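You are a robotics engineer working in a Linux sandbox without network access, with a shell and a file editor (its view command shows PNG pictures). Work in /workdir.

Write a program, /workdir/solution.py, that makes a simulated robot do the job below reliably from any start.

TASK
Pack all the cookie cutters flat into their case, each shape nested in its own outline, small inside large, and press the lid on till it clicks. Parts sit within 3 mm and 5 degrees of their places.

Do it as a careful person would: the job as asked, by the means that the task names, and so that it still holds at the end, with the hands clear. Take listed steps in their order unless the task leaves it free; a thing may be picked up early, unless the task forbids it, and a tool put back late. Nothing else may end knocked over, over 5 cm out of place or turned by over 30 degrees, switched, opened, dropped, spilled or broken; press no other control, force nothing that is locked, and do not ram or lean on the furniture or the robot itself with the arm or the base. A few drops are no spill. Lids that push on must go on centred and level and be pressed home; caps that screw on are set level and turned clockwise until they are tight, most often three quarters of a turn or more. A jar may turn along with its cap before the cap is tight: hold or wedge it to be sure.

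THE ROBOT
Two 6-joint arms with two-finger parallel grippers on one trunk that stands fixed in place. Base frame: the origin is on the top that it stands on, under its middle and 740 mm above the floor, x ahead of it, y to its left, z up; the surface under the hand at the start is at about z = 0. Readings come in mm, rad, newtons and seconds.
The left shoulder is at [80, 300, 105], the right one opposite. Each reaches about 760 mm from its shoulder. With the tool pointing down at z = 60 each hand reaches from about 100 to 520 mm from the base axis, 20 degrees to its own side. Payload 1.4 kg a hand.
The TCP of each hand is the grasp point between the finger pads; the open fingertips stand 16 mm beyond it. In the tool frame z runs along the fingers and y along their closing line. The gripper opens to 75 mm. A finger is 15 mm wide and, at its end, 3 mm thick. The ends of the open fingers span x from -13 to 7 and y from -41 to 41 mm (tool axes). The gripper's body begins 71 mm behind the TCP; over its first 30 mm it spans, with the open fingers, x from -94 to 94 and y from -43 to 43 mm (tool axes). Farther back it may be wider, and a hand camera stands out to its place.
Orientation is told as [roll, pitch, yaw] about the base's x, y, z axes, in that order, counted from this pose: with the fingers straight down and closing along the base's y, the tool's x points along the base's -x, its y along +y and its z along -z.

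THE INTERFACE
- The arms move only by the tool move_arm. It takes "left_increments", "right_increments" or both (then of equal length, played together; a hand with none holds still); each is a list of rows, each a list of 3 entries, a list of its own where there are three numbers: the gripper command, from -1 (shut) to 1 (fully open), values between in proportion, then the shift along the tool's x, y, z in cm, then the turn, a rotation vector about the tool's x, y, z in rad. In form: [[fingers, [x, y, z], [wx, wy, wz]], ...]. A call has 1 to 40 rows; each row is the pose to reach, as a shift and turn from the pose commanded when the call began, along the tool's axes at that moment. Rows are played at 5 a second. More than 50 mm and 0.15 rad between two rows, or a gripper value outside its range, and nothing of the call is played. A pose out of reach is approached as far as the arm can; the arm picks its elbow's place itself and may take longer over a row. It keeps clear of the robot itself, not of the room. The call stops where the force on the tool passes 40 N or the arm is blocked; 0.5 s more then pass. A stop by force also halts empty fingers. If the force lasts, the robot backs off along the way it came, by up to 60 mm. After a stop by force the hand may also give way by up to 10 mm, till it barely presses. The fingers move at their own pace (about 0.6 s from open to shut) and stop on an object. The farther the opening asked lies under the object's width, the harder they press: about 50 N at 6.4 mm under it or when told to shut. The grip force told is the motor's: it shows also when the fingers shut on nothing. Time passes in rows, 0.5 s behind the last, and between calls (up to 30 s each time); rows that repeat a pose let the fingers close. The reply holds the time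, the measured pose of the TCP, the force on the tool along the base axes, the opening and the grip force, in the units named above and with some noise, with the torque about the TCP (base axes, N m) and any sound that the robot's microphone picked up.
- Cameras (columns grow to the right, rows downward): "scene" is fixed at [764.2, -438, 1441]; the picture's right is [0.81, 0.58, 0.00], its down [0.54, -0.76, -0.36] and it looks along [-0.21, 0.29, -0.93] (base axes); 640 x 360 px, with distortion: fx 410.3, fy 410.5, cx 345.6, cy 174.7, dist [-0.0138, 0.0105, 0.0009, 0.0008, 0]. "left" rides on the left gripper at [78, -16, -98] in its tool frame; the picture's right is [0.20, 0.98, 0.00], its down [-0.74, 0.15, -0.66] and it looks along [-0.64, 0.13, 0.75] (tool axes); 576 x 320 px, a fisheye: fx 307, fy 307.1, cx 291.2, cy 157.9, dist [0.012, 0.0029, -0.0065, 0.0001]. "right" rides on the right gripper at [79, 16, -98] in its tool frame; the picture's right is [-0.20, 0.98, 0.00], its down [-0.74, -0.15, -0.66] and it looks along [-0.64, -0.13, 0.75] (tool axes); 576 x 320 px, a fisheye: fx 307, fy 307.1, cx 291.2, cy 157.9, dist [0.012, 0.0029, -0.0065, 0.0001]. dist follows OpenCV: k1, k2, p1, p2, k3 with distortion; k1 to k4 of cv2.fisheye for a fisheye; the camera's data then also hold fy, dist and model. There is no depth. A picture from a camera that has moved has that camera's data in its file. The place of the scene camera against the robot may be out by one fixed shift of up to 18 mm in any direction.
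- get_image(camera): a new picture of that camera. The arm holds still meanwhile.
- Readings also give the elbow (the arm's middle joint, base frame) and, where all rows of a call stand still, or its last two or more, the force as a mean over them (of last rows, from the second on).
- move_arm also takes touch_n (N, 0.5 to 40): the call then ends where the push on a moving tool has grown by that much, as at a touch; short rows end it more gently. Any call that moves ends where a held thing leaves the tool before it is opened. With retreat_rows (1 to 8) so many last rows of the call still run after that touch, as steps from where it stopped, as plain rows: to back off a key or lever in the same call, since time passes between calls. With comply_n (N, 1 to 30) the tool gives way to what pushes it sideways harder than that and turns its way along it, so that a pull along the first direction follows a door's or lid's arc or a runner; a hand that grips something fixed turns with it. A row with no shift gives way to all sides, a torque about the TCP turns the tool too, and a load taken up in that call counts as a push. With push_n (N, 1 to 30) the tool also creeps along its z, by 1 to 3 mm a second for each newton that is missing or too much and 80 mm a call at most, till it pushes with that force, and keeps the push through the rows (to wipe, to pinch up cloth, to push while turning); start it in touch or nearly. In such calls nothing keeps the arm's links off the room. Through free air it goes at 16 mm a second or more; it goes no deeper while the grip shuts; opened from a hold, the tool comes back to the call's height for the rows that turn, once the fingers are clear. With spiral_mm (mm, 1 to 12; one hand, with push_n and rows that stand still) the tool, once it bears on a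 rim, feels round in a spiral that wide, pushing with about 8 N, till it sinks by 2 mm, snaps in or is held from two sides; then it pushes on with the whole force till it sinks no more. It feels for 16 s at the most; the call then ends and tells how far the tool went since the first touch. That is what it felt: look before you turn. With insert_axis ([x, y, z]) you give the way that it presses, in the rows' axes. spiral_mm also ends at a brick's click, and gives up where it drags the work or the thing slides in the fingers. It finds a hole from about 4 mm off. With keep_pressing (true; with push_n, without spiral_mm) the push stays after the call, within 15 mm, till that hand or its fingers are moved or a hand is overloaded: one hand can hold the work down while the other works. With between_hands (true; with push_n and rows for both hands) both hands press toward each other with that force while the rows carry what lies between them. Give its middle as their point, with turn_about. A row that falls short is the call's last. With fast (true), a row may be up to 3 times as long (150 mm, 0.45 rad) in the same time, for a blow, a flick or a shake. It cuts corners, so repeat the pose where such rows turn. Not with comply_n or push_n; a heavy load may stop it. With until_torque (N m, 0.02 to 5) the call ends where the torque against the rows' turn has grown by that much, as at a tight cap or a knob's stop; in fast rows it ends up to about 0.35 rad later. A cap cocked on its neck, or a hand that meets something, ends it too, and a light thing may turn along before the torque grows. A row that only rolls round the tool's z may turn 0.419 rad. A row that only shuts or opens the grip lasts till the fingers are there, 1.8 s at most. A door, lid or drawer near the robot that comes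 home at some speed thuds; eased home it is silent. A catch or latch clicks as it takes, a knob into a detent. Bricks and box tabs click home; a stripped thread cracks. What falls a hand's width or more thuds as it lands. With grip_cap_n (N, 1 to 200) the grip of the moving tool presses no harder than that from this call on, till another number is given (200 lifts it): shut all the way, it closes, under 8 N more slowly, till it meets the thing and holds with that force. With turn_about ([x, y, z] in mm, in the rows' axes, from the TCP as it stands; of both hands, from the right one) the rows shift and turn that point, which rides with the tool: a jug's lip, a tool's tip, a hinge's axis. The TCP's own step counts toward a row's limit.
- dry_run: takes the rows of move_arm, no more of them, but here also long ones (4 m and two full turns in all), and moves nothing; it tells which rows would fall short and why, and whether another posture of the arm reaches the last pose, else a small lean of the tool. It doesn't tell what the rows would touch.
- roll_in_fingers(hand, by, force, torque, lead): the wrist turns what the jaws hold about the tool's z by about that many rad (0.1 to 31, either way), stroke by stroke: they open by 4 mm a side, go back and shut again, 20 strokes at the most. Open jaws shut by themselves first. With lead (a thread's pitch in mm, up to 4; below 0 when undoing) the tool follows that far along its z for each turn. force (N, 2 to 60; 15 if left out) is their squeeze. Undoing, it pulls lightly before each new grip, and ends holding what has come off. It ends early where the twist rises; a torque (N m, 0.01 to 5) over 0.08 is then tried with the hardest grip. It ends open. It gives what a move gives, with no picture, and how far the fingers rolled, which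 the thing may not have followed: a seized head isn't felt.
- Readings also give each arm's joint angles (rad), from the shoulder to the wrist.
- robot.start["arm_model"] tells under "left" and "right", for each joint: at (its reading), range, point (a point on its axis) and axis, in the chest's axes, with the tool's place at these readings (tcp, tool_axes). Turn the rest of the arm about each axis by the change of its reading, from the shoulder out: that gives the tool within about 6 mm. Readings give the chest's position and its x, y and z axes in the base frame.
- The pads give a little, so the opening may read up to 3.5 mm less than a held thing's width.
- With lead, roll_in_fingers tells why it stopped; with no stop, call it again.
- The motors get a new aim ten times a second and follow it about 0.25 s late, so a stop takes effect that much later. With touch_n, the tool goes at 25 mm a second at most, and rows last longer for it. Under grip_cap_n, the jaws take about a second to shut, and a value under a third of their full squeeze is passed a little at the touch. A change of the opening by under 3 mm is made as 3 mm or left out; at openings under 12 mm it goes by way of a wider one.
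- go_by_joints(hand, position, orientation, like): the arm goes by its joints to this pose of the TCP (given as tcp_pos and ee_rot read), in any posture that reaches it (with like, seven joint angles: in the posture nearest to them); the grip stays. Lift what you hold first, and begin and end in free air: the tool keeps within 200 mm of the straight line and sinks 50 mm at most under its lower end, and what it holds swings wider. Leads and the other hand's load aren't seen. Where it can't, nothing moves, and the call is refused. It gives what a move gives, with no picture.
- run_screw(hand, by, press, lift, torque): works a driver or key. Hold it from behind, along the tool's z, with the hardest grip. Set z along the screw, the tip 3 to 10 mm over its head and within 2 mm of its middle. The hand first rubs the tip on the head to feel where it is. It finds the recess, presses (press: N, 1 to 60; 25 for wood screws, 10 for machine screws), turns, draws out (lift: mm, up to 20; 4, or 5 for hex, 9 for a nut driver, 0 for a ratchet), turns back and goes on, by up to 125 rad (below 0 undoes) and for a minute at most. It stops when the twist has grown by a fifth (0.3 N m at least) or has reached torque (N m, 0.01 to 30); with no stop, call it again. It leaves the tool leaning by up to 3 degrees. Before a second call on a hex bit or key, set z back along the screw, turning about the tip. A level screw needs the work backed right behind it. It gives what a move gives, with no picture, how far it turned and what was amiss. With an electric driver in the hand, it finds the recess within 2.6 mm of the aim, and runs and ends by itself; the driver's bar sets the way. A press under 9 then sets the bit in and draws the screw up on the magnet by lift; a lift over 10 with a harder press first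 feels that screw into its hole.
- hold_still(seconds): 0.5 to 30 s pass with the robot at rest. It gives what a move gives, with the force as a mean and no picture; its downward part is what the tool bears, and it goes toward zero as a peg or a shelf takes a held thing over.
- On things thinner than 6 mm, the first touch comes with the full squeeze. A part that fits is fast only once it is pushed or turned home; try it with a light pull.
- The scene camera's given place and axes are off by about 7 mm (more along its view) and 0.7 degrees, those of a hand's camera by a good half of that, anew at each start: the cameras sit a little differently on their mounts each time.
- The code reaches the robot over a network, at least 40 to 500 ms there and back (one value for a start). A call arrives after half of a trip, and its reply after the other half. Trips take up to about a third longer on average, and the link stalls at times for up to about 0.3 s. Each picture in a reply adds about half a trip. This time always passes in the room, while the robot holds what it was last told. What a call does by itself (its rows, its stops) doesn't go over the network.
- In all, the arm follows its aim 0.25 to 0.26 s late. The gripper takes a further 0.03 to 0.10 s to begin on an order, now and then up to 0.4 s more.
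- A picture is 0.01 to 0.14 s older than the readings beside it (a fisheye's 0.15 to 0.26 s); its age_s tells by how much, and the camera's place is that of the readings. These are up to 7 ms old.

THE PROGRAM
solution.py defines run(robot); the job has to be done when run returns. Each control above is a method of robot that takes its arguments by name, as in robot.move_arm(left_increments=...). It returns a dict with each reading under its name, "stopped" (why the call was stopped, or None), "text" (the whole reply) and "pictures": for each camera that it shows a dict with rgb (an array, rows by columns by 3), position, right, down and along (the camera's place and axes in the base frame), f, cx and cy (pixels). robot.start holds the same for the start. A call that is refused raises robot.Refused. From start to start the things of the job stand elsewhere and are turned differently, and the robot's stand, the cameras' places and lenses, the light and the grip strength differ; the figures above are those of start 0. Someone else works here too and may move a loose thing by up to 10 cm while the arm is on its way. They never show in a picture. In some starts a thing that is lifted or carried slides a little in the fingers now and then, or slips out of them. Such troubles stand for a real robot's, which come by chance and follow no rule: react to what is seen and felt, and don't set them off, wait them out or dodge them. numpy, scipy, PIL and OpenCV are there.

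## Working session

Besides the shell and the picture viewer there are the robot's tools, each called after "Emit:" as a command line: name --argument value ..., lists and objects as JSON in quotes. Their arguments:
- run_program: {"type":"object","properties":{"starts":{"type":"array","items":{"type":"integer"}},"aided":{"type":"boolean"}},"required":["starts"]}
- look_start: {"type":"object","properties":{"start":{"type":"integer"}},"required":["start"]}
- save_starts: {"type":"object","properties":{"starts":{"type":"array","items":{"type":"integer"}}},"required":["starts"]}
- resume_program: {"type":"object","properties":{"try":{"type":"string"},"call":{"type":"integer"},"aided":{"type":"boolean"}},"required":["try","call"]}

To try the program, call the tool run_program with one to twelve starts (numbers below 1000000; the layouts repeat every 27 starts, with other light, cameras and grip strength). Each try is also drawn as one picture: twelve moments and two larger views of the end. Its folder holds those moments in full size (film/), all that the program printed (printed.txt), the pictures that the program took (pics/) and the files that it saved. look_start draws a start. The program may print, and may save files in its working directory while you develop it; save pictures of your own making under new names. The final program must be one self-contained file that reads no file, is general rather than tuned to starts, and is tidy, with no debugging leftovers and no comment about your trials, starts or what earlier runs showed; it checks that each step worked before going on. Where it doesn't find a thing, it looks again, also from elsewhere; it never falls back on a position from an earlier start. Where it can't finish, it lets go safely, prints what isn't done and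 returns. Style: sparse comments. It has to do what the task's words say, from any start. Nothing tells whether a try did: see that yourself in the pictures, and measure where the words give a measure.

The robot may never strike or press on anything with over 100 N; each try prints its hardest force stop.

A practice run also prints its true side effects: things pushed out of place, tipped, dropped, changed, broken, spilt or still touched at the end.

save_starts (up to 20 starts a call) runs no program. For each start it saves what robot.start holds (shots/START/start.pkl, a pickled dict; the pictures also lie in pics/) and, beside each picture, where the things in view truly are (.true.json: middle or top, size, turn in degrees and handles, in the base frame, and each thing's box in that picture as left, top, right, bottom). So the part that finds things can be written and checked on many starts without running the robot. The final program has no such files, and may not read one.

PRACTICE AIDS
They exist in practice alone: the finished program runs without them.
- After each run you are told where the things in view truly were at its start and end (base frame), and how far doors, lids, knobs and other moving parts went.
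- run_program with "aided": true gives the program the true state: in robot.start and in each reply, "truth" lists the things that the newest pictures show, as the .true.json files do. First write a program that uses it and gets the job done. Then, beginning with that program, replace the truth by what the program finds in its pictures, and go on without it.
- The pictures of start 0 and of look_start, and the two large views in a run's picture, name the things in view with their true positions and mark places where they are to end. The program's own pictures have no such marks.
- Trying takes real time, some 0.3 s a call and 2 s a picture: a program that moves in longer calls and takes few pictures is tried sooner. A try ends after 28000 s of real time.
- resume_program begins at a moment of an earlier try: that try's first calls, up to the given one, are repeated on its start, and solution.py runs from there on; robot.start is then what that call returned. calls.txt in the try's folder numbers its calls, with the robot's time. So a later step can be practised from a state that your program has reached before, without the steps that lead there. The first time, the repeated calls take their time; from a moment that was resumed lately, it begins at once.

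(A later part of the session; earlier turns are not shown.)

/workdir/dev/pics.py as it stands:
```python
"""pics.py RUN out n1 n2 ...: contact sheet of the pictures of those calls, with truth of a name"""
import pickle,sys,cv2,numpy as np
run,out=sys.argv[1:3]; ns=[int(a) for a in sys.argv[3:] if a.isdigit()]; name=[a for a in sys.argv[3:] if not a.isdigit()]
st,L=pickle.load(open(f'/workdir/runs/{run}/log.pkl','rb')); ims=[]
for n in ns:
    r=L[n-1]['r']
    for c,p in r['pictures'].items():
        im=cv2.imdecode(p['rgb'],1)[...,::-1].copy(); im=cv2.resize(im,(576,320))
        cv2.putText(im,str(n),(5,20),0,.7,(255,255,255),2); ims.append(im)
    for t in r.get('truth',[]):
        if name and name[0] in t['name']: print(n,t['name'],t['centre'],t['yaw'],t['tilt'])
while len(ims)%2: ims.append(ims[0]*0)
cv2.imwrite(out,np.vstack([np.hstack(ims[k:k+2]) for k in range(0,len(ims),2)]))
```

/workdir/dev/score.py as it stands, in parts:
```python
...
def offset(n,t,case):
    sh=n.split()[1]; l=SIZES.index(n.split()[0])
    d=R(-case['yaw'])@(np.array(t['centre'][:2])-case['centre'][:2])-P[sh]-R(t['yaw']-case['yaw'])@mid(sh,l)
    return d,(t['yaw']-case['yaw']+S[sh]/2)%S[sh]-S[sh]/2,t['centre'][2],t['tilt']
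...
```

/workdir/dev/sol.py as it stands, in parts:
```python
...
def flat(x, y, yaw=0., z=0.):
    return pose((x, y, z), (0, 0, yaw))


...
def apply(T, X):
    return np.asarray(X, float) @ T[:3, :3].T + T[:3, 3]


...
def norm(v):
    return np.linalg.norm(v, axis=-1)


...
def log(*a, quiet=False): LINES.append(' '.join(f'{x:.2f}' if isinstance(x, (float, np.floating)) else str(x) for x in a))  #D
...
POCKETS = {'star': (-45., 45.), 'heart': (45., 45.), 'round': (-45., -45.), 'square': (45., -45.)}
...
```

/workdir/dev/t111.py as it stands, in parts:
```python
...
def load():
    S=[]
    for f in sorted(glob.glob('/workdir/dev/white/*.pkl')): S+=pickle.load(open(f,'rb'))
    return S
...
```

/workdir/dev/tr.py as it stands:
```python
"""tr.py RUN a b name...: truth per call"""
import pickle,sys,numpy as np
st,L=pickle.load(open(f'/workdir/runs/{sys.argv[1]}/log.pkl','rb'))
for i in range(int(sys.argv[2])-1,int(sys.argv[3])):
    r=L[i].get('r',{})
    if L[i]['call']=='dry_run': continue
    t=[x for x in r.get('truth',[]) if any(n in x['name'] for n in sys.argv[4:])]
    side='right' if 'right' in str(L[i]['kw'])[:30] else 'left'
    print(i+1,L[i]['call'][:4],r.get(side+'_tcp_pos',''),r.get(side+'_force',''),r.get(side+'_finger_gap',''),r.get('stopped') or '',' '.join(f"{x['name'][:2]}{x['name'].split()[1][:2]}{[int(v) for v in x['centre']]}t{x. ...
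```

```bash
cd /workdir/dev; cat lay.py | head -20; cat > t123.py <<'E'
import json,glob,numpy as np
from sol import *
for s in range(27):
    T={}
    for f in glob.glob(f'/workdir/shots/{s}/**/*.true.json',recursive=True):
        d=json.load(open(f)); d=d if isinstance(d,list) else d.get('things',d)
        for t in d: T[t['name']]=t
    c=T.get('cookie cutter case'); l=T.get('cutter case lid')
    if not c: print(s,'no case', l and l['centre']); continue
    C=flat(*c['centre'][:2],np.radians(c['yaw'])); b=np.array([60,-300 if c['centre'][1]<0 else 300])
    print(s,c['centre'][:2],c['yaw'],{k:int(norm(apply(C,(*v,0))[:2]-b)) for k,v in POCKETS.items()},'lid',l and l['centre'][:2],l and [int(norm(np.array(l['centre'][:2])-[60,y])) for y in (-300,300)])
E
python3 t123.py
```

```text
from tv import *
import json,glob
def layout(s):
    T={}
    for f in glob.glob(f'/workdir/shots/{s}/pics/*.true.json'):
        for t in json.load(open(f))['things']: T[t['name']]=t
    return T
def start(s): return pickle.load(open(f'/workdir/shots/{s}/start.pkl','rb'))
if __name__=='__main__':
  st=start(0); c=Chain(st,'right'); print(c.low,c.high); c=Chain(st,'left'); print(c.low,c.high)
  for s in range(27):
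    T=layout(s); o=[]
    sg=-1 if s==22 else 1
    for n,t in T.items():
        p=np.array(t['centre'][:2]); r=norm(p-[60,-300*sg]); l=norm(p-[60,300*sg])
        if 'lid' in n or 'case' in n: o.insert(0,f"{n[-4:]} {p} {t['yaw']:.0f} r{r:.0f}")
        elif n.endswith('cutter') and (r>650 or r<170): o.append(f"{n[:-7]} {p} r{r:.0f} l{l:.0f}")
    print(s,len([n for n in T if n.endswith('cutter')]),[n for n in T if 'cutter' not in n],'; '.join(o))
0 [438.0, -198.0] -45.0 {'star': 412, 'heart': 453, 'round': 330, 'square': 379} lid [805.0, -118.0] [766, 854]
1 [320.0, -300.0] -90.0 {'star': 308, 'heart': 308, 'round': 219, 'square': 219} lid [590.0, -389.0] [537, 869]
2 [438.0, -198.0] -45.0 {'star': 412, 'heart': 453, 'round': 330, 'square': 379} lid [742.0, -263.0] [683, 884]
3 [438.0, -198.0] -45.0 {'star': 412, 'heart': 453, 'round': 330, 'square': 379} lid [807.0, -121.0] [768, 857]
4 no case [736.0, -189.0, 21.0]
5 [368.0, -127.0] -45.0 {'star': 388, 'heart': 409, 'round': 299, 'square': 326} lid [721.0, -90.0] [693, 767]
6 [500.0, -80.0] 0.0 {'star': 475, 'heart': 552, 'round': 432, 'square': 515} lid [793.0, 60.0] [816, 771]
7 no case [779.0, -188.0, 21.0]
8 [368.0, -198.0] -45.0 {'star': 349, 'heart': 385, 'round': 264, 'square': 310} lid [681.0, -60.0] [665, 717]
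9 [403.0, -163.0] -45.0 {'star': 397, 'heart': 429, 'round': 311, 'square': 350} lid [789.0, -202.0] [735, 885]
10 [438.0, -198.0] -45.0 {'star': 412, 'heart': 453, 'round': 330, 'square': 379} lid [791.0, -276.0] [731, 930]
11 [438.0, -198.0] -45.0 {'star': 412, 'heart': 453, 'round': 330, 'square': 379} lid [781.0, -172.0] [732, 861]
12 [438.0, -198.0] -45.0 {'star': 412, 'heart': 453, 'round': 330, 'square': 379} lid [798.0, -156.0] [751, 867]
13 [368.0, -127.0] -45.0 {'star': 388, 'heart': 409, 'round': 299, 'square': 326} lid [694.0, -154.0] [650, 779]
14 [368.0, -127.0] -45.0 {'star': 388, 'heart': 409, 'round': 299, 'square': 326} lid [685.0, -235.0] [628, 822]
15 [269.0, -297.0] 135.0 {'star': 217, 'heart': 145, 'round': 272, 'square': 219} lid [-120.0, -189.0] [211, 521]
16 [438.0, -198.0] -45.0 {'star': 412, 'heart': 453, 'round': 330, 'square': 379} lid [761.0, -124.0] [722, 819]
17 [438.0, -198.0] -45.0 {'star': 412, 'heart': 453, 'round': 330, 'square': 379} lid [702.0, -578.0] [699, 1087]
18 [403.0, -233.0] -45.0 {'star': 367, 'heart': 412, 'round': 287, 'square': 343} lid [733.0, -230.0] [676, 856]
19 [368.0, -127.0] -45.0 {'star': 388, 'heart': 409, 'round': 299, 'square': 326} lid [706.0, -102.0] [675, 760]
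20 [368.0, -127.0] -45.0 {'star': 388, 'heart': 409, 'round': 299, 'square': 326} lid [668.0, -44.0] [659, 698]
21 [438.0, -198.0] -45.0 {'star': 412, 'heart': 453, 'round': 330, 'square': 379} lid [700.0, -99.0] [670, 754]
22 [368.0, 198.0] -135.0 {'star': 385, 'heart': 349, 'round': 310, 'square': 264} lid [388.0, -206.0] [341, 603]
23 [438.0, -198.0] -45.0 {'star': 412, 'heart': 453, 'round': 330, 'square': 379} lid [756.0, -276.0] [696, 903]
24 [269.0, -297.0] 135.0 {'star': 217, 'heart': 145, 'round': 272, 'square': 219} lid [-115.0, -159.0] [224, 491]
25 [368.0, -127.0] -45.0 {'star': 388, 'heart': 409, 'round': 299, 'square': 326} lid [759.0, -208.0] [705, 864]
26 [368.0, -127.0] -45.0 {'star': 388, 'heart': 409, 'round': 299, 'square': 326} lid [809.0, -181.0] [758, 890]
```

```bash
cd /workdir; n=$(grep -n "^pick lid" runs/056_start303/log.txt | head -1 | cut -d: -f1); sed -n "$((n-45)),$((n+62))p" runs/056_start303/log.txt | grep -v "^tip\|^follow" | cut -c1-170
```

```text
case 0.79 153 [-0.1 -0.1 -0.7 -0.4 -2.4  0.5]
CHECK large round cutter 0.71 0.64 [-0.4  0.3] [-0.8  0.2  0.7 -2.7 23. ]
  inner [1.1 0.  1.4 0.  0.1 0.  0.5 0. ]
#807 right
case 0.73 222 [0.3 0.1 0.7 1.2 0.2 0.7]
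CHECK large square cutter 0.82 0.77 [-0.6  0.3] [-0.8  0.1 -0.  -8.3 12.5]
  inner [0.9 0.3 0.4 0.3 0.7 2. ]
#812 right
lid 0.90 194 [ -2.6 -12.5  -7.6  15.3  -5.5   3.6]
#819 left
case 0.65 239 [ 5.  15.3 -8.6 29.  32.3  0.5]
#824 left
case 0.69 227 [-2.1 -1.3 -0.8  9.9  3.8 -5.2]
#829 left
case 0.74 214 [ 0.   0.9 -0.9 -0.5  2.9  1.9]
#833 scene
survey  [2.4 0.3]
SHIFT [15.7  4.2] 0.50 [ 15.5 -11.7]
#834 scene
survey  [18.1  4.5]
#838 scene
survey  [18.1  4.5]
#842 left
lid 0.91 156 [-2.3  7.1 -6.7 19.4 -3.8  2.3]
pick lid [811.6  62.5  -1. ] cost 4.37 q [ -320.1  1202.7   981.7  -306.8  -235.8 -1613.2] tilt 1.32 26
#847 left
lid 0.88 86 [  5.9  -2.3  -4.8 -11.6  -8.4  -3.3]
#849 left
lid 0.84 89 [ -0.5   2.8   4.7 -11.4  22.4  -4.5]
nudge [  0.    0.    0.  -17.9 -23.8 -13.7] [ -2.5  -2.7   5.1 -16.1 -26.6 -12.5] [ 0.  0.  0. 11. 14. 16.]
nudge [ 0.   0.   0.  -4.3  4.   0. ] [-0.3 -0.3 -0.4  0.   2.2  0.3] [ 0.   0.   0.  13.3 14.   0. ]
glide [ 0.3  0.1 -3.2] 0.87
glide [ 0.1  0.9 -0.2] 0.76
glide [-0.3 -0.1 -0.5] 0.64
glide [-0.8  0.1 -2.2] 0.45
take lid 15 15.40 [-0.2  0.7 -5.2]
STOP : [26.1, -300.2, 364.0] left joints allow a turn about the tool's z of: [0.698, -0.349] chest position: [0.3, 0.1, 105.0] chest axes: [[1.0, 0.0, 0.0], [0.0, 1.0, 0.
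dragged [809.   74.9] 0.00 -1.85
#871 right
case 0.63 206 [-13.7  -5.    3.9  -3.1  -7.    6.6]
#875 right
case 0.78 184 [-0.2  0.7  0.4  0.2 -0.6 -0.4]
#880 right
case 0.74 233 [-0.9  0.4 -0.4 -0.4 -1.9 -2.1]
#884 scene
survey  [18.1  4.5]
SHIFT [-15.2  -4. ] 0.49 [-14.7 -18.8]
#885 scene
survey  [2.9 0.5]
#889 scene
survey  [2.9 0.5]
#893 right
lid 0.98 209 [  5.2 -24.5  -4.7  -1.7   0.4 -12. ]
#900 left
case 0.64 260 [ 15.1   4.4   5.7 -12.3 -10.6   3.2]
```

```bash
cd /workdir; grep -n "^pick lid\|^take lid\|^dragged\|^STOP\|^glide" runs/056_start303/log.txt | sed 's/: \[.*chest axes.*//' | cut -c1-130 | head -50; python3 dev/tr.py 056_start303 842 872 lid; python3 - <<'E'
import pickle
st,L=pickle.load(open('/workdir/runs/056_start303/log.pkl','rb'))
for n,e in enumerate(L[850:866],851):
    r=e.get('r',{})
    if e['call']=='move_arm': print(n,len(list(e['kw'].values())[0]),r['left_joint angles'],r['text'].split('\n')[-2:][-1][:300] if 'axes' not in r['text'].split('\n')[-1] else '', r['text'].split('\n')[0][:200])
E
python3 dev/pics.py 056_start303 /tmp/a.png 847 849 893 889
```

```text
1418:pick lid [811.6  62.5  -1. ] cost 4.37 q [ -320.1  1202.7   981.7  -306.8  -235.8 -1613.2] tilt 1.32 26
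1432:glide [ 0.3  0.1 -3.2] 0.87
1434:glide [ 0.1  0.9 -0.2] 0.76
1436:glide [-0.3 -0.1 -0.5] 0.64
1438:glide [-0.8  0.1 -2.2] 0.45
1439:take lid 15 15.40 [-0.2  0.7 -5.2]
1440:STOP 
1442:dragged [809.   74.9] 0.00 -1.85
1505:pick lid [823.4  61.4  -0.6] cost 9.00 q [ -316.4  1257.    875.9  -255.4  -242.2 -1621.9] tilt 1.32 26
1519:glide [-1.3 -1.1 -4.8] 0.75
1521:glide [-0.3  0.5 -2.2] 0.66
1523:glide [ 1.1  2.6 -0.9] 0.52
1525:glide [2.7 2.3 2.2] 0.32
1526:take lid 15 0.00 [-2.5 -0.8 -1.8]
1592:pick lid [818.5  59.5  -0.5] cost 7.14 q [-294.6 1264.3  864.9 -252.7  248.5 1647.9] tilt 1.32 26
1606:glide [-1.7 -2.1 -6. ] 0.83
1608:glide [-0.3 -2.7 -1.7] 0.76
1610:glide [ 1.1 -0.4 -0.7] 0.65
1612:glide [ 0.9 -0.  -3.5] 0.50
1613:take lid 15 0.00 [-0.3 -0.4  2.6]
1679:pick lid [822.6  60.6  -0.5] cost 8.75 q [-292.  1254.   881.5 -257.6  253.  1651.1] tilt 1.32 26
1693:glide [-1.1 -2.4 -1.6] 0.79
1695:glide [ 0.6 -0.1 -1.7] 0.70
1697:glide [0.5 0.5 1.2] 0.56
1699:glide [ 0.9 -0.6 -2. ] 0.34
1700:take lid 15 0.00 [-1.   3.2 -7.5]
1767:pick lid [824.2  61.8  -0.4] cost 9.45 q [ -321.2  1263.    865.   -250.7  -239.7 -1621.2] tilt 1.32 26
1779:glide [ 0.2  0.8 -2.7] 0.78
1781:glide [ 1.   2.6 -0.7] 0.66
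1783:glide [ 1.1 -1.4  0.8] 0.54
1785:glide [ 3.5 -2.9  2.9] 0.39
1786:STOP 
1787:take lid 15 0.00 [ 1.6  0.2 14.8]
1854:pick lid [826.   62.3  -0.4] cost 10.20 q [ -322.6  1247.2   896.7  -265.9  -242.6 -1622.8] tilt 1.32 26
1866:glide [ 0.8  2.2 -1.7] 0.81
1868:glide [-0.3 -0.3 -0.1] 0.70
1870:glide [-0.3  0.3 -2.4] 0.57
1872:glide [ 0.7 -0.1  2. ] 0.34
1873:take lid 15 0.00 [-0.4  0.2 -1.7]
1940:pick lid [826.5  62.2  -0.3] cost 10.42 q [-291.4 1249.5  891.8 -263.   252.  1647.3] tilt 1.32 26
1952:glide [-0.4 -1.5 -5.6] 0.80
1954:glide [-0.3 -1.8  0.4] 0.69
1956:glide [ 0.8 -0.2 -0.5] 0.56
1958:glide [2.7 0.5 1.3] 0.37
1959:take lid 15 0.20 [-2.4  0.6 -2.7]
2026:pick lid [826.6  63.7  -0.2] cost 10.30 q [ -323.6  1248.7   893.7  -265.1  -244.  -1624.3] tilt 1.32 26
2038:glide [-0.3  2.2 -4.7] 0.80
2040:glide [ 0.3  1.  -0.5] 0.71
2042:glide [ 0.6 -1.2  1.1] 0.59
2044:glide [ 1.  -0.3 -1.5] 0.37
842 get_     cuca[793, 60, 21]t0
844 move [728.0, 83.8, 83.6] [0.2, 1.1, 2.5] 26.4  cuca[793, 60, 21]t0
845 move [756.9, 64.0, 65.8] [0.7, -0.3, 3.1] 26.4  cuca[793, 60, 21]t0
846 go_b [757.3, 64.5, 66.3] [0.3, -0.2, 0.3] 26.4  cuca[793, 60, 21]t0
847 get_     cuca[793, 60, 21]t0
848 move [762.9, 67.1, 29.5] [-8.7, 1.9, 2.7] 26.4  cuca[793, 60, 21]t0
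849 get_     cuca[793, 60, 21]t0
850 move [764.5, 69.5, 33.3] [-0.3, 0.4, -0.2] 26.4  cuca[793, 60, 21]t0
851 move [764.5, 68.9, 33.7] [0.4, 0.0, -0.3] 26.4  cuca[793, 60, 21]t0
852 move [770.4, 69.9, 36.3] [-10.5, 3.5, 1.3] 26.4  cuca[793, 60, 21]t0
853 move [777.9, 68.4, 31.4] [-11.6, 3.1, 2.4] 26.4  cuca[793, 60, 21]t0
854 move [785.6, 68.9, 29.7] [-12.1, 2.8, 2.4] 26.4  cuca[793, 60, 21]t0
855 move [793.2, 68.0, 29.5] [-7.2, 1.2, 2.7] 26.4  cuca[794, 60, 21]t0
856 move [793.7, 67.9, 29.3] [-4.4, 1.9, 1.6] 26.4  cuca[794, 60, 21]t0
857 move [792.3, 68.5, 22.1] [-6.8, 1.1, 1.6] 15.4  cuca[797, 59, 21]t0
858 move [787.8, 80.3, 24.0] [3.4, -1.4, -0.3] 0.0 stopped in row 16 (left hand): the held thing left the tool; the commanded pose is now the measured one cuca[808, 60, 21]t0
859 move [787.8, 80.3, 24.0] [3.5, 0.1, 0.1] 25.9  cuca[808, 60, 21]t0
860 move [773.6, 81.7, 24.4] [12.1, -2.8, -2.9] 25.9  cuca[807, 60, 21]t0
861 move [754.9, 80.0, 26.1] [9.3, -3.3, -1.8] 25.9  cuca[807, 60, 21]t0
863 move [756.4, 80.8, 63.5] [4.7, -0.6, -1.6] 25.9  cuca[807, 60, 21]t0
864 go_b [756.5, 80.8, 63.0] [0.8, 0.0, -0.1] 25.9  cuca[807, 60, 21]t0
866 move [222.8, 301.3, 114.8] [1.7, -0.5, 1.9] 25.9  cuca[807, 60, 21]t0
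867 go_b [223.2, 301.4, 114.8] [0.3, 0.0, 0.0] 25.9  cuca[807, 60, 21]t0
869 move [521.2, -100.2, 120.3] [-7.0, -4.5, -3.3] 73.2  cuca[807, 60, 21]t0
870 go_b [521.7, -100.7, 121.4] [0.8, 0.1, 0.3] 73.2  cuca[807, 60, 21]t0
871 get_     cuca[807, 60, 21]t0
851 3 [0.316, 1.236, 0.0, 0.932, -0.297, 1.824, 1.627]  time_s: 1027.5
852 10 [0.304, 1.262, 0.0, 0.869, -0.262, 1.784, 1.62]  time_s: 1030.2
853 11 [0.3, 1.323, 0.0, 0.764, -0.22, 1.778, 1.62]  time_s: 1033.0
854 15 [0.297, 1.386, 0.0, 0.642, -0.161, 1.773, 1.616]  time_s: 1036.6
855 24 [0.293, 1.473, 0.0, 0.466, -0.075, 1.773, 1.616]  time_s: 1042.0
856 5 [0.293, 1.482, 0.0, 0.449, -0.066, 1.773, 1.616]  time_s: 1043.6
857 1 [0.293, 1.485, 0.0, 0.454, -0.056, 1.773, 1.616]  time_s: 1045.5
858 24 [0.278, 1.388, 0.0, 0.656, -0.169, 1.763, 1.618] stopped in row 16 (left hand): the held thing left the tool; the commanded pose is now the measured one time_s: 1049.6
859 1 [0.278, 1.388, 0.0, 0.656, -0.168, 1.763, 1.618]  time_s: 1050.6
860 24 [0.283, 1.285, 0.0, 0.866, -0.276, 1.768, 1.627]  time_s: 1056.0
861 15 [0.295, 1.187, 0.0, 1.047, -0.346, 1.777, 1.628]  time_s: 1059.6
863 4 [0.293, 1.121, 0.0, 1.047, -0.305, 1.777, 1.627]  time_s: 1061.1
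866 21 [-0.007, -0.199, 0.0, 2.056, 1.34, 1.567, -0.01]  time_s: 1066.9
```

```bash
cd /workdir; cat src/20_parts.py | sed -n 1,139p; grep -h "^take lid 15\|^dragged" runs/04*/log.txt runs/056*/log.txt | paste - - | cut -c1-110 | head -50
```

```text
# ---------------------------------------------------------------- the parts

WALL, HEIGHT, NEST_STEP = 2., 22., 3.5
CASE_HALF, CASE_FOOT, CASE_FLOOR, CASE_RIDGE, CASE_RIM = 95.6, 4.2, 8., 13., 34.6
LID_HALF, LID_TOP, KNOB_RADIUS, KNOB_FOOT, KNOB_TOP = 100., 13.5, 16.2, 34., 42.
COLOURS = ('red', 'yellow', 'blue', 'white')
SIZES = ('large', 'medium', 'small', 'tiny')
POCKETS = {'star': (-45., 45.), 'heart': (45., 45.), 'round': (-45., -45.), 'square': (45., -45.)}
SYMMETRY = {'star': 5, 'heart': 1, 'round': 24, 'square': 4}


def large_outline(shape):
    if shape == 'star':
        return circle(31.7, 10)[:, ::-1] * [-1, 1] * np.tile([1, .6], 5)[:, None]
    if shape == 'heart':
        a = np.linspace(-PI / 4, 3 * PI / 4, 8)
        lobe = 17.26 * np.c_[np.cos(a), np.sin(a)] + [12.3, 9.66]
        return np.vstack([[0, -27.04], lobe, lobe[-2::-1] * [-1, 1]])
    return circle(29.95) if shape == 'round' else square(25.5)


def outline_of(shape, level):
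    return grown(large_outline(shape), -NEST_STEP * level)


def likeness(rgb, colour):
    """How surely pixels are of a colour, from 0 to 1."""
    r, g, b = np.moveaxis(rgb, -1, 0)
    if colour == 'red':
        return ramp((r - g - .7 * np.abs(g - b)) / (r + 15), .2, .36)
    if colour == 'yellow':
        return ramp((np.minimum(g, .95 * r) - b - 2 * np.maximum(g - r, 0)) / (r + 15), .17, .3)
    if colour == 'blue':
        return ramp((b - (r + g) / 2) / (b + 15), .16, .3)
    return ramp((r + b - 1.9 * g) / (g + 15), -.12, 0) * ramp(g, 70, 130)


HUE = {'red': (1, -.6, -.6), 'yellow': (.5, .5, -1.2), 'blue': (-1.2, 0, 1),
       'white': (.5, 0, .5), 'brown': (-.33, -.33, -.33), 'wood': (0, .7, .3)}


class Body:
    """Upright walls, with sample points on the edges that a picture can show.

    A ring is (outline, wall, foot, top, colour, kind). The top of a 'thin'
    ring shows as one bright band; 'ridge' and 'box' rings show as outlines
    against what lies behind them, a box only on its outside.
    """

    def __init__(self, rings, spacing=2.5):
        rows, walls = [], []

        def along(P):
            e = np.roll(P, -1, 0) - P
            length = norm(e)
            count = np.maximum(1, np.round((length - 1.5) / spacing).astype(int))
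            i = np.repeat(np.arange(len(P)), count)
            f = np.concatenate([(np.arange(k) + .5) / k - .5 for k in count])
            t = unit(e)[i]
            p = P[i] + e[i] / 2 + t * (f * np.maximum(length[i] - 1.5, 0))[:, None]
            return p, t, t[:, ::-1] * [1, -1]

        def add(p, z, tangent, face, other, width=0.):
            zero = np.zeros((len(p), 1))
            vectors = [np.c_[v, zero] if v.ndim == 2 else zero + v for v in (tangent, face, other)]
            rows.append(np.c_[p, zero + z, np.hstack(vectors), zero + width, zero + HUE[colour]])

        for outline, wall, foot, top, colour, kind in rings:
            if kind == 'thin':
                p, t, n = along(grown(outline, -wall / 2))
                add(p, top, t, n, UP, wall)
                self.colour = colour
            for P, side in ((outline, 1), (grown(outline, -wall), -1)):
                walls.append(np.c_[P, np.roll(P, -1, 0) - P, np.tile([foot, top], (len(P), 1))])
                if kind == 'box' and side < 0:
                    continue
                p, t, n = along(P)
                add(p, foot, t, side * n, -UP)
                if kind != 'thin':
                    add(p, top, t, side * n, UP)
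                if side > 0:
                    n = unit(np.roll(P, -1, 0) - P)[:, ::-1] * [1, -1]
                    for z in np.arange(foot + 3, top - 3, 3.2):
                        add(P, z, UP, n, np.roll(n, 1, 0))
        rows = np.vstack(rows)
        self.points, self.tangent, self.face, self.other = np.split(rows[:, :12], 4, axis=1)
        self.width, self.hue = rows[:, 12], rows[:, 13:]
        self.start, self.run, self.span = np.split(np.vstack(walls), 3, axis=1)

    def hides(self, eye, X, beyond):
        """Whether a wall cuts the sight lines from eye to X, up to that share of their length."""
        D, w, e = X - eye, self.start - eye[:2], self.run
        det = np.outer(D[:, 0], e[:, 1]) - np.outer(D[:, 1], e[:, 0]) + 1e-9
        t = (w[:, 0] * e[:, 1] - w[:, 1] * e[:, 0]) / det
        u = (np.outer(D[:, 1], w[:, 0]) - np.outer(D[:, 0], w[:, 1])) / det
        z = eye[2] + t * D[:, 2:]
        return ((u >= 0) & (u <= 1) & (t > 0) & (t < beyond)
                & (z > self.span[:, 0]) & (z < self.span[:, 1])).any(1)

    def visible(self, eye):
        """The samples that show from eye, and the way out of the body across each."""
        V = eye - self.points
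        i = np.flatnonzero(((dot(V, self.face) > 0) != (dot(V, self.other) > 0)) | (self.width > 0))
        band, X = self.width[i] > 0, self.points[i]
        out = unit(np.cross(self.tangent[i], V[i]))
        out *= np.sign(dot(out, self.face[i] + self.other[i] * ~band[:, None]))[:, None]
        ok = np.empty(len(i), bool)
        ok[band] = ~self.hides(eye, X[band], .995)
        ok[~band] = ~self.hides(eye, (X + .7 * out)[~band], 2) & ~self.hides(eye, X[~band], .97)
        return i[ok], out[ok]


@functools.lru_cache(None)
def case_body():
    rings = [(grown(large_outline(shape), 5.15) + at, 3.7, CASE_FLOOR, CASE_RIDGE, 'brown', 'ridge')
             for shape, at in POCKETS.items()]
    body = Body(rings + [(square(CASE_HALF), 3., CASE_FOOT, CASE_RIM, 'white', 'box')], 3.5)
    body.points[body.points[:, 2] == CASE_FOOT, :2] *= 1.006
    return body


class LidBody(Body):
    def hides(self, eye, X, beyond):
        t = (LID_TOP - eye[2]) / (X[:, 2] - eye[2])
        hit = eye + t[:, None] * (X - eye)
        return super().hides(eye, X, beyond) | (t > 0) & (t < min(beyond, .99)) & (np.abs(hit[:, :2]).max(1) < LID_HALF)


@functools.lru_cache(None)
def lid_body():
    return LidBody([(square(LID_HALF), LID_HALF - 1, 0., LID_TOP, 'red', 'box'),
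                    (circle(KNOB_RADIUS), KNOB_RADIUS - 1, KNOB_FOOT, KNOB_TOP, 'wood', 'box')], 3.5)


@functools.lru_cache(None)
def cutter_body(shape, level):
    return Body([(outline_of(shape, level), WALL, 0., HEIGHT, COLOURS[level], 'thin')], 2.)


take lid 15 16.80 [ 0.6  0.6 -1.6]	dragged [ 517.  -453.7] 16.20 -2.58
take lid 15 17.20 [ 1.2  2.3 -0.8]	dragged [ 538.7 -486.9] 0.00 -3.23
take lid 15 17.10 [-0.9 -0.7 -1.3]	dragged [ 495.7 -522.1] 16.70 -0.17
take lid 15 17.10 [-0.9 -1.1 -1.1]	dragged [ 564.5 -196.7] 0.00 -1.99
take lid 15 17.20 [-0.1 -0.7 -1. ]	dragged [ 541.9 -364.3] 16.80 -2.33
take lid 15 17.40 [ 0.2 -1.  -0.6]	dragged [ 509.9 -551.4] 0.00 -2.88
take lid 15 17.10 [-1.8 -1.   0.4]	dragged [ 756.  -242.9] 0.00 -0.41
take lid 15 16.70 [-1.5 -0.1 -1. ]	dragged [ 536.  -278.1] 1.10 -1.54
take lid 15 17.00 [-2.4 -1.  -1.1]	dragged [ 523.5 -385.4] 16.60 -1.30
take lid 15 0.00 [ 0.4 -1.   2.5]	take lid 15 0.00 [-0.2  0.8  1.2]
take lid 15 0.00 [-0.3  0.1  2.8]	take lid 15 0.70 [ 0.4 -0.5  4.4]
take lid 15 0.00 [ 0.7 -0.7  2.1]	take lid 15 0.00 [ 1.3 -2.7  5.9]
take lid 15 16.90 [-0.2  0.4 -0.4]	dragged [298.2 214.1] 16.70 3.97
take lid 15 16.60 [ 6.8 -1.7 -0.5]	dragged [664.  114.6] 0.00 -6.29
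take lid 15 17.30 [ 6.5 -2.6 -4. ]	dragged [238.8 140. ] 15.40 0.45
take lid 15 17.00 [ 2.1 -7.9 -1.1]	dragged [ 485.4 -524.3] 16.60 -1.13
take lid 15 17.20 [ 6.1  0.9 -1.6]	dragged [ 457.7 -566.1] 16.60 -2.40
take lid 15 0.00 [ 6.6 -2.3 -3.3]	take lid 15 17.20 [ 5.7 -3.5 -3.8]
dragged [230.9 154.2] 16.90 -0.49	take lid 15 17.10 [ 7.6 -0.3  1.6]
dragged [ 428.7 -583.8] 15.90 -3.60	take lid 15 17.10 [ 6.1 -3.4 -1.4]
dragged [ 468.9 -530.8] 16.40 -0.83	take lid 15 17.20 [ 2.3 -5.7 -2.2]
dragged [ 457.4 -563.4] 16.90 -3.89	take lid 15 17.10 [ 5.5 -4.5 -1.4]
dragged [ 512.2 -447.9] 16.70 -2.17	take lid 15 16.60 [ 2.2 -2.5 -1.4]
dragged [508.9 239.8] 15.80 -6.94	take lid 15 17.30 [ 7.3  1.5 -4.3]
dragged [188.1 150.7] 15.80 0.97	take lid 15 17.20 [ 5.6 -4.1 -2.2]
dragged [ 634.2 -424.9] 0.00 -3.10	take lid 15 17.10 [ 5.9 -4.4 -1.7]
dragged [328.2 136.8] 0.00 -4.21	take lid 15 17.10 [ 6.3  3.1 -2.3]
dragged [ 463.5 -576.2] 16.20 -1.44	take lid 15 17.40 [ 0.9 -8.8 -1.2]
dragged [ 487.4 -526.2] 16.60 -0.99	take lid 15 16.40 [ 3.1 -1.6 -1.2]
dragged [509.4 241.7] 15.30 -5.88	take lid 15 17.00 [8.  2.3 1. ]
dragged [186.5 151.6] 16.80 0.00	take lid 15 0.00 [ 6.9 -0.2 -2.6]
take lid 15 16.90 [ 4.1 -3.9 -3. ]	dragged [231.  150.9] 13.70 1.33
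take lid 15 17.20 [ 3.  -6.6 -0.9]	dragged [ 444.7 -578.6] 14.90 -4.31
take lid 15 16.80 [ 8.  -0.   1.1]	dragged [ 430.3 -583.2] 0.70 0.81
take lid 15 17.00 [ 3.2 -6.3 -1.2]	dragged [ 444.4 -586.6] 16.70 -4.52
take lid 15 16.90 [ 5.  -2.9 -1.4]	dragged [261.3 135.1] 16.30 -0.30
take lid 15 17.10 [ 5.  -5.1 -1.3]	dragged [ 421.7 -625.4] 16.70 -0.85
take lid 15 16.80 [ 4.9 -5.2 -1.5]	dragged [ 520.8 -388.1] 0.00 -2.41
take lid 15 17.10 [ 7.4 -4.3 -1.9]	dragged [ 515.6 -454. ] 16.60 -3.13
take lid 15 16.50 [ 5.3 -3.9 -3.5]	dragged [ 500.8 -519.3] 15.50 -0.28
take lid 15 17.00 [ 6.2 -1.4 -2.5]	dragged [296.  118.6] 16.50 3.94
take lid 15 17.00 [ 5.1 -6.1 -0.5]	dragged [ 703.5 -354. ] 0.00 -1.28
take lid 15 16.80 [ 1.8 -7.6  1. ]	dragged [ 727.  -360.1] 0.50 -4.79
take lid 15 16.80 [ 3.  -7.1 -0.5]	dragged [ 466.9 -572. ] 16.60 0.91
take lid 15 17.00 [ 6.2 -2.4 -2.5]	dragged [ 548.2 -350.7] 16.70 -1.05
take lid 15 16.80 [ 3.1 -1.9  0.4]	dragged [258.7 138. ] 15.70 -1.33
take lid 15 16.60 [ 4.5 -3.4 -4.7]	dragged [ 588.4 -496.8] 0.00 -3.69
take lid 15 17.30 [ 6.6 -0.8 -1.6]	dragged [292.3 121.2] 16.60 3.43
take lid 15 15.40 [-0.2  0.7 -5.2]	dragged [809.   74.9] 0.00 -1.85
take lid 15 0.00 [-2.5 -0.8 -1.8]	take lid 15 0.00 [-0.3 -0.4  2.6]
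```

View /tmp/a.png

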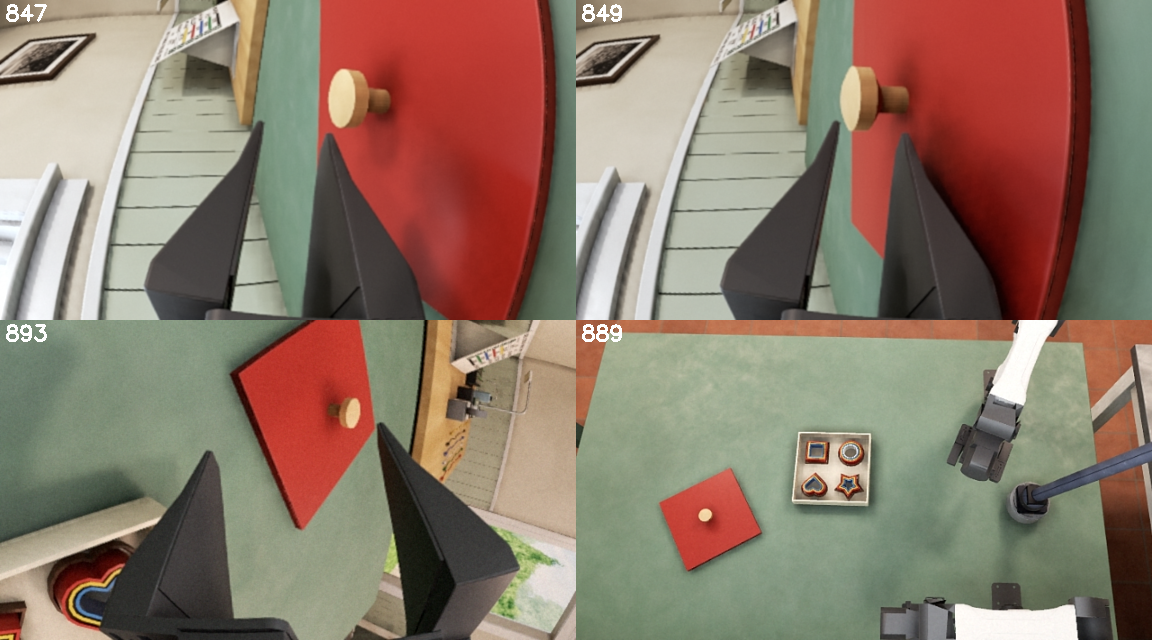

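```bash
cd /workdir/dev; cat > t124.py <<'E'
"""t124 RUN a b shape: true offsets from the pocket at each picture"""
import pickle,sys,numpy as np
from score import *
np.set_printoptions(precision=1,suppress=True)
st,L=pickle.load(open(f'/workdir/runs/{sys.argv[1]}/log.pkl','rb')); case=None
for n,e in enumerate(L[:int(sys.argv[3])],1):
    T={t['name']:t for t in e.get('r',{}).get('truth',[])}; case=T.get('cookie cutter case',case)
    if n>=int(sys.argv[2]) and e['call']=='get_image':
        print(n,'; '.join(f"{k[:2]} {o[0]} y{o[1]:.0f} z{o[2]-19:.0f} t{o[3]}" for k,t in T.items() if sys.argv[4] in k for o in [offset(k,t,case)] if np.hypot(*o[0])<60))
E
python3 t124.py 056_start276 365 500 heart; sed -n 720,816p ../runs/056_start276/log.txt | grep "^#\|^line\|^passed\|nest\|SHEP\|^held" | cut -c1-100 | paste -sd' ' | sed 's/#/\n#/g' | cut -c1-220
```

```text
368 me [3.  2.4] y0 z42 t4; sm [-1.  -1.3] y-1 z0 t0
376 me [-2.  -1.6] y-1 z25 t1; sm [-2.  -1.3] y0 z0 t0
381 me [-1.  -0.6] y-1 z26 t1; sm [-2.  -1.3] y0 z0 t0
384 me [-0.  -0.6] y-1 z25 t2; sm [-2.  -1.3] y0 z0 t0
391 me [1.  0.4] y-1 z24 t1; sm [-2.  -1.3] y0 z0 t0
396 me [0.  0.4] y0 z46 t1; sm [-2.  -1.3] y0 z0 t0
401 me [-1.  -0.6] y1 z27 t1; sm [ 1.  -0.3] y0 z0 t0
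405 me [1.  0.4] y-1 z27 t2; sm [ 1.  -0.3] y0 z0 t0
408 me [-0.  -0.6] y-1 z20 t1; sm [ 1.  -0.3] y0 z0 t0
412 me [-0.  -0.6] y-1 z46 t1; sm [ 1.  -0.3] y0 z0 t0
421 me [2.  0.4] y0 z24 t1; sm [ 1.  -0.3] y0 z0 t0
425 me [1.  0.4] y0 z15 t0; sm [3.  0.7] y0 z0 t0
426 me [1.  0.4] y0 z15 t0; sm [3.  0.7] y0 z0 t0
431 me [ 0.  -0.6] y0 z11 t0; sm [ 0.  -0.3] y1 z0 t0
436 me [3.  1.4] y0 z17 t1; sm [2.  0.7] y1 z0 t0
442 me [3.  2.4] y0 z16 t0; sm [2.  1.7] y1 z0 t1
447 me [3.  1.4] y0 z16 t1; sm [2.  0.7] y1 z0 t1
452 me [2.  1.4] y0 z15 t2; sm [ 0.  -0.3] y1 z0 t1
453 me [2.  1.4] y0 z15 t2; sm [ 0.  -0.3] y1 z0 t1
459 me [3.  1.4] y0 z19 t2; sm [3.  1.7] y0 z8 t12
465 me [3.  2.4] y0 z12 t8; sm [2.  1.7] y0 z1 t6
471 me [6.  3.4] y0 z18 t7; sm [5.  2.7] y1 z7 t4
476 me [4.  3.4] y0 z19 t7; sm [3.  1.7] y0 z7 t2
481 me [2.  1.4] y0 z17 t7; sm [0.  0.7] y0 z5 t1
487 me [3.  2.4] y0 z15 t6; sm [2.  0.7] y1 z2 t3
488 me [4.  2.4] y0 z15 t6; sm [2.  0.7] y1 z2 t3
490 me [3.  2.4] y0 z15 t6; sm [2.  0.7] y1 z2 t4
493 me [3.  2.4] y0 z15 t6; sm [2.  0.7] y1 z2 t4
495 me [2.  1.4] y0 z40 t4; sm [1.  0.7] y1 z27 t2
499 sm [  4.1 -42.3] y5 z5 t19

#436 right held 0.97 88 [-0.   0.  -0.1  0.6  3.3  2.3] line up 6.00 10.18 [ 1.7  1.1  4.1 -6.7  6.2 -2.3] 4.10 
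#442 right held 0.95 86 [-0.2 -0.1  0.1 -7.6 13.2 -2.4] line up 6.00 9.79 [  2.3   1.5   3.7 -15.5  22.6  -1.1] 5.23 
#447 right held 0.96 87 [ 0.  -0.   0.  -0.2  0.5 -0.1] line up 6.00 9.39 [  2.3   0.9   3.3 -28.5  36.6   6.4] 5.02 
#452 right held 0.97 88 [ 0.   0.  -0.  -1.2  0.5 -0.9] line up 6.00 9.13 [  0.7   0.3   3.1 -32.2  46.    1.6] 2.51 
#453 right held 0.96 87 [-0.  -0.   0.  -0.1  0.2 -0.2] line up 1.50 13.64 [ -0.   -0.    7.6 -32.2  46.1   1.4] 3.82 
#459 right held 0.95 86 [-0.1 -0.1  0.  -3.8  5.2  1.4] line up 1.50 16.97 [  1.1   0.1  10.9 -38.9  54.4   1.7] 5.72 
#465 right held 0.92 84 [ -1.3  -1.4   0.4 -76.1  72.8  -7.9] line up 1.50 9.95 [  -0.5   -0.2   -1.  -104.4  124.    -1. ] 4.77 
#471 right held 0.90 81 [-0.2 -0.2  0.  -5.1  6.  -0.5] line up 1.50 16.87 [   1.9    0.7   -1.1 -108.   121.     4.5] 5.99 
#476 right held 0.91 83 [ 0.1  0.1 -0.1  2.1 -3.2  2.4] line up 1.50 17.62 [  -0.     0.2   -1.1 -106.9  127.    -2.5] 4.78 
#481 right held 0.89 81 [-0.   0.  -0.   0.9  4.9  2.2] line up 1.50 16.09 [  -2.4   -1.2   -1.  -102.7  126.3    0.2] 6.80 
#487 right held 0.95 86 [-0.1 -0.1  0.1 -1.5  0.2 -1. ] line up 1.50 12.93 [  0.1  -0.1  -1.  -92.5 102.    2.2] 3.97 
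#488 right held 0.95 86 [ 0.1  0.1 -0.1  1.8 -0.2  1.6] line up 1.50 12.87 [  0.2  -0.   -1.  -90.7 101.6   3.5] 3.94 
#490 right held 0.95 86 [-0.1 -0.1  0.1 -1.8  0.1 -2.1] line up 1.50 12.95 [ -0.1  -0.   -1.  -91.5 102.7  -2.2] 3.96 
#493 right held 0.95 86 [ 0.1  0.1 -0.1  1.7 -0.5  1.8]
```

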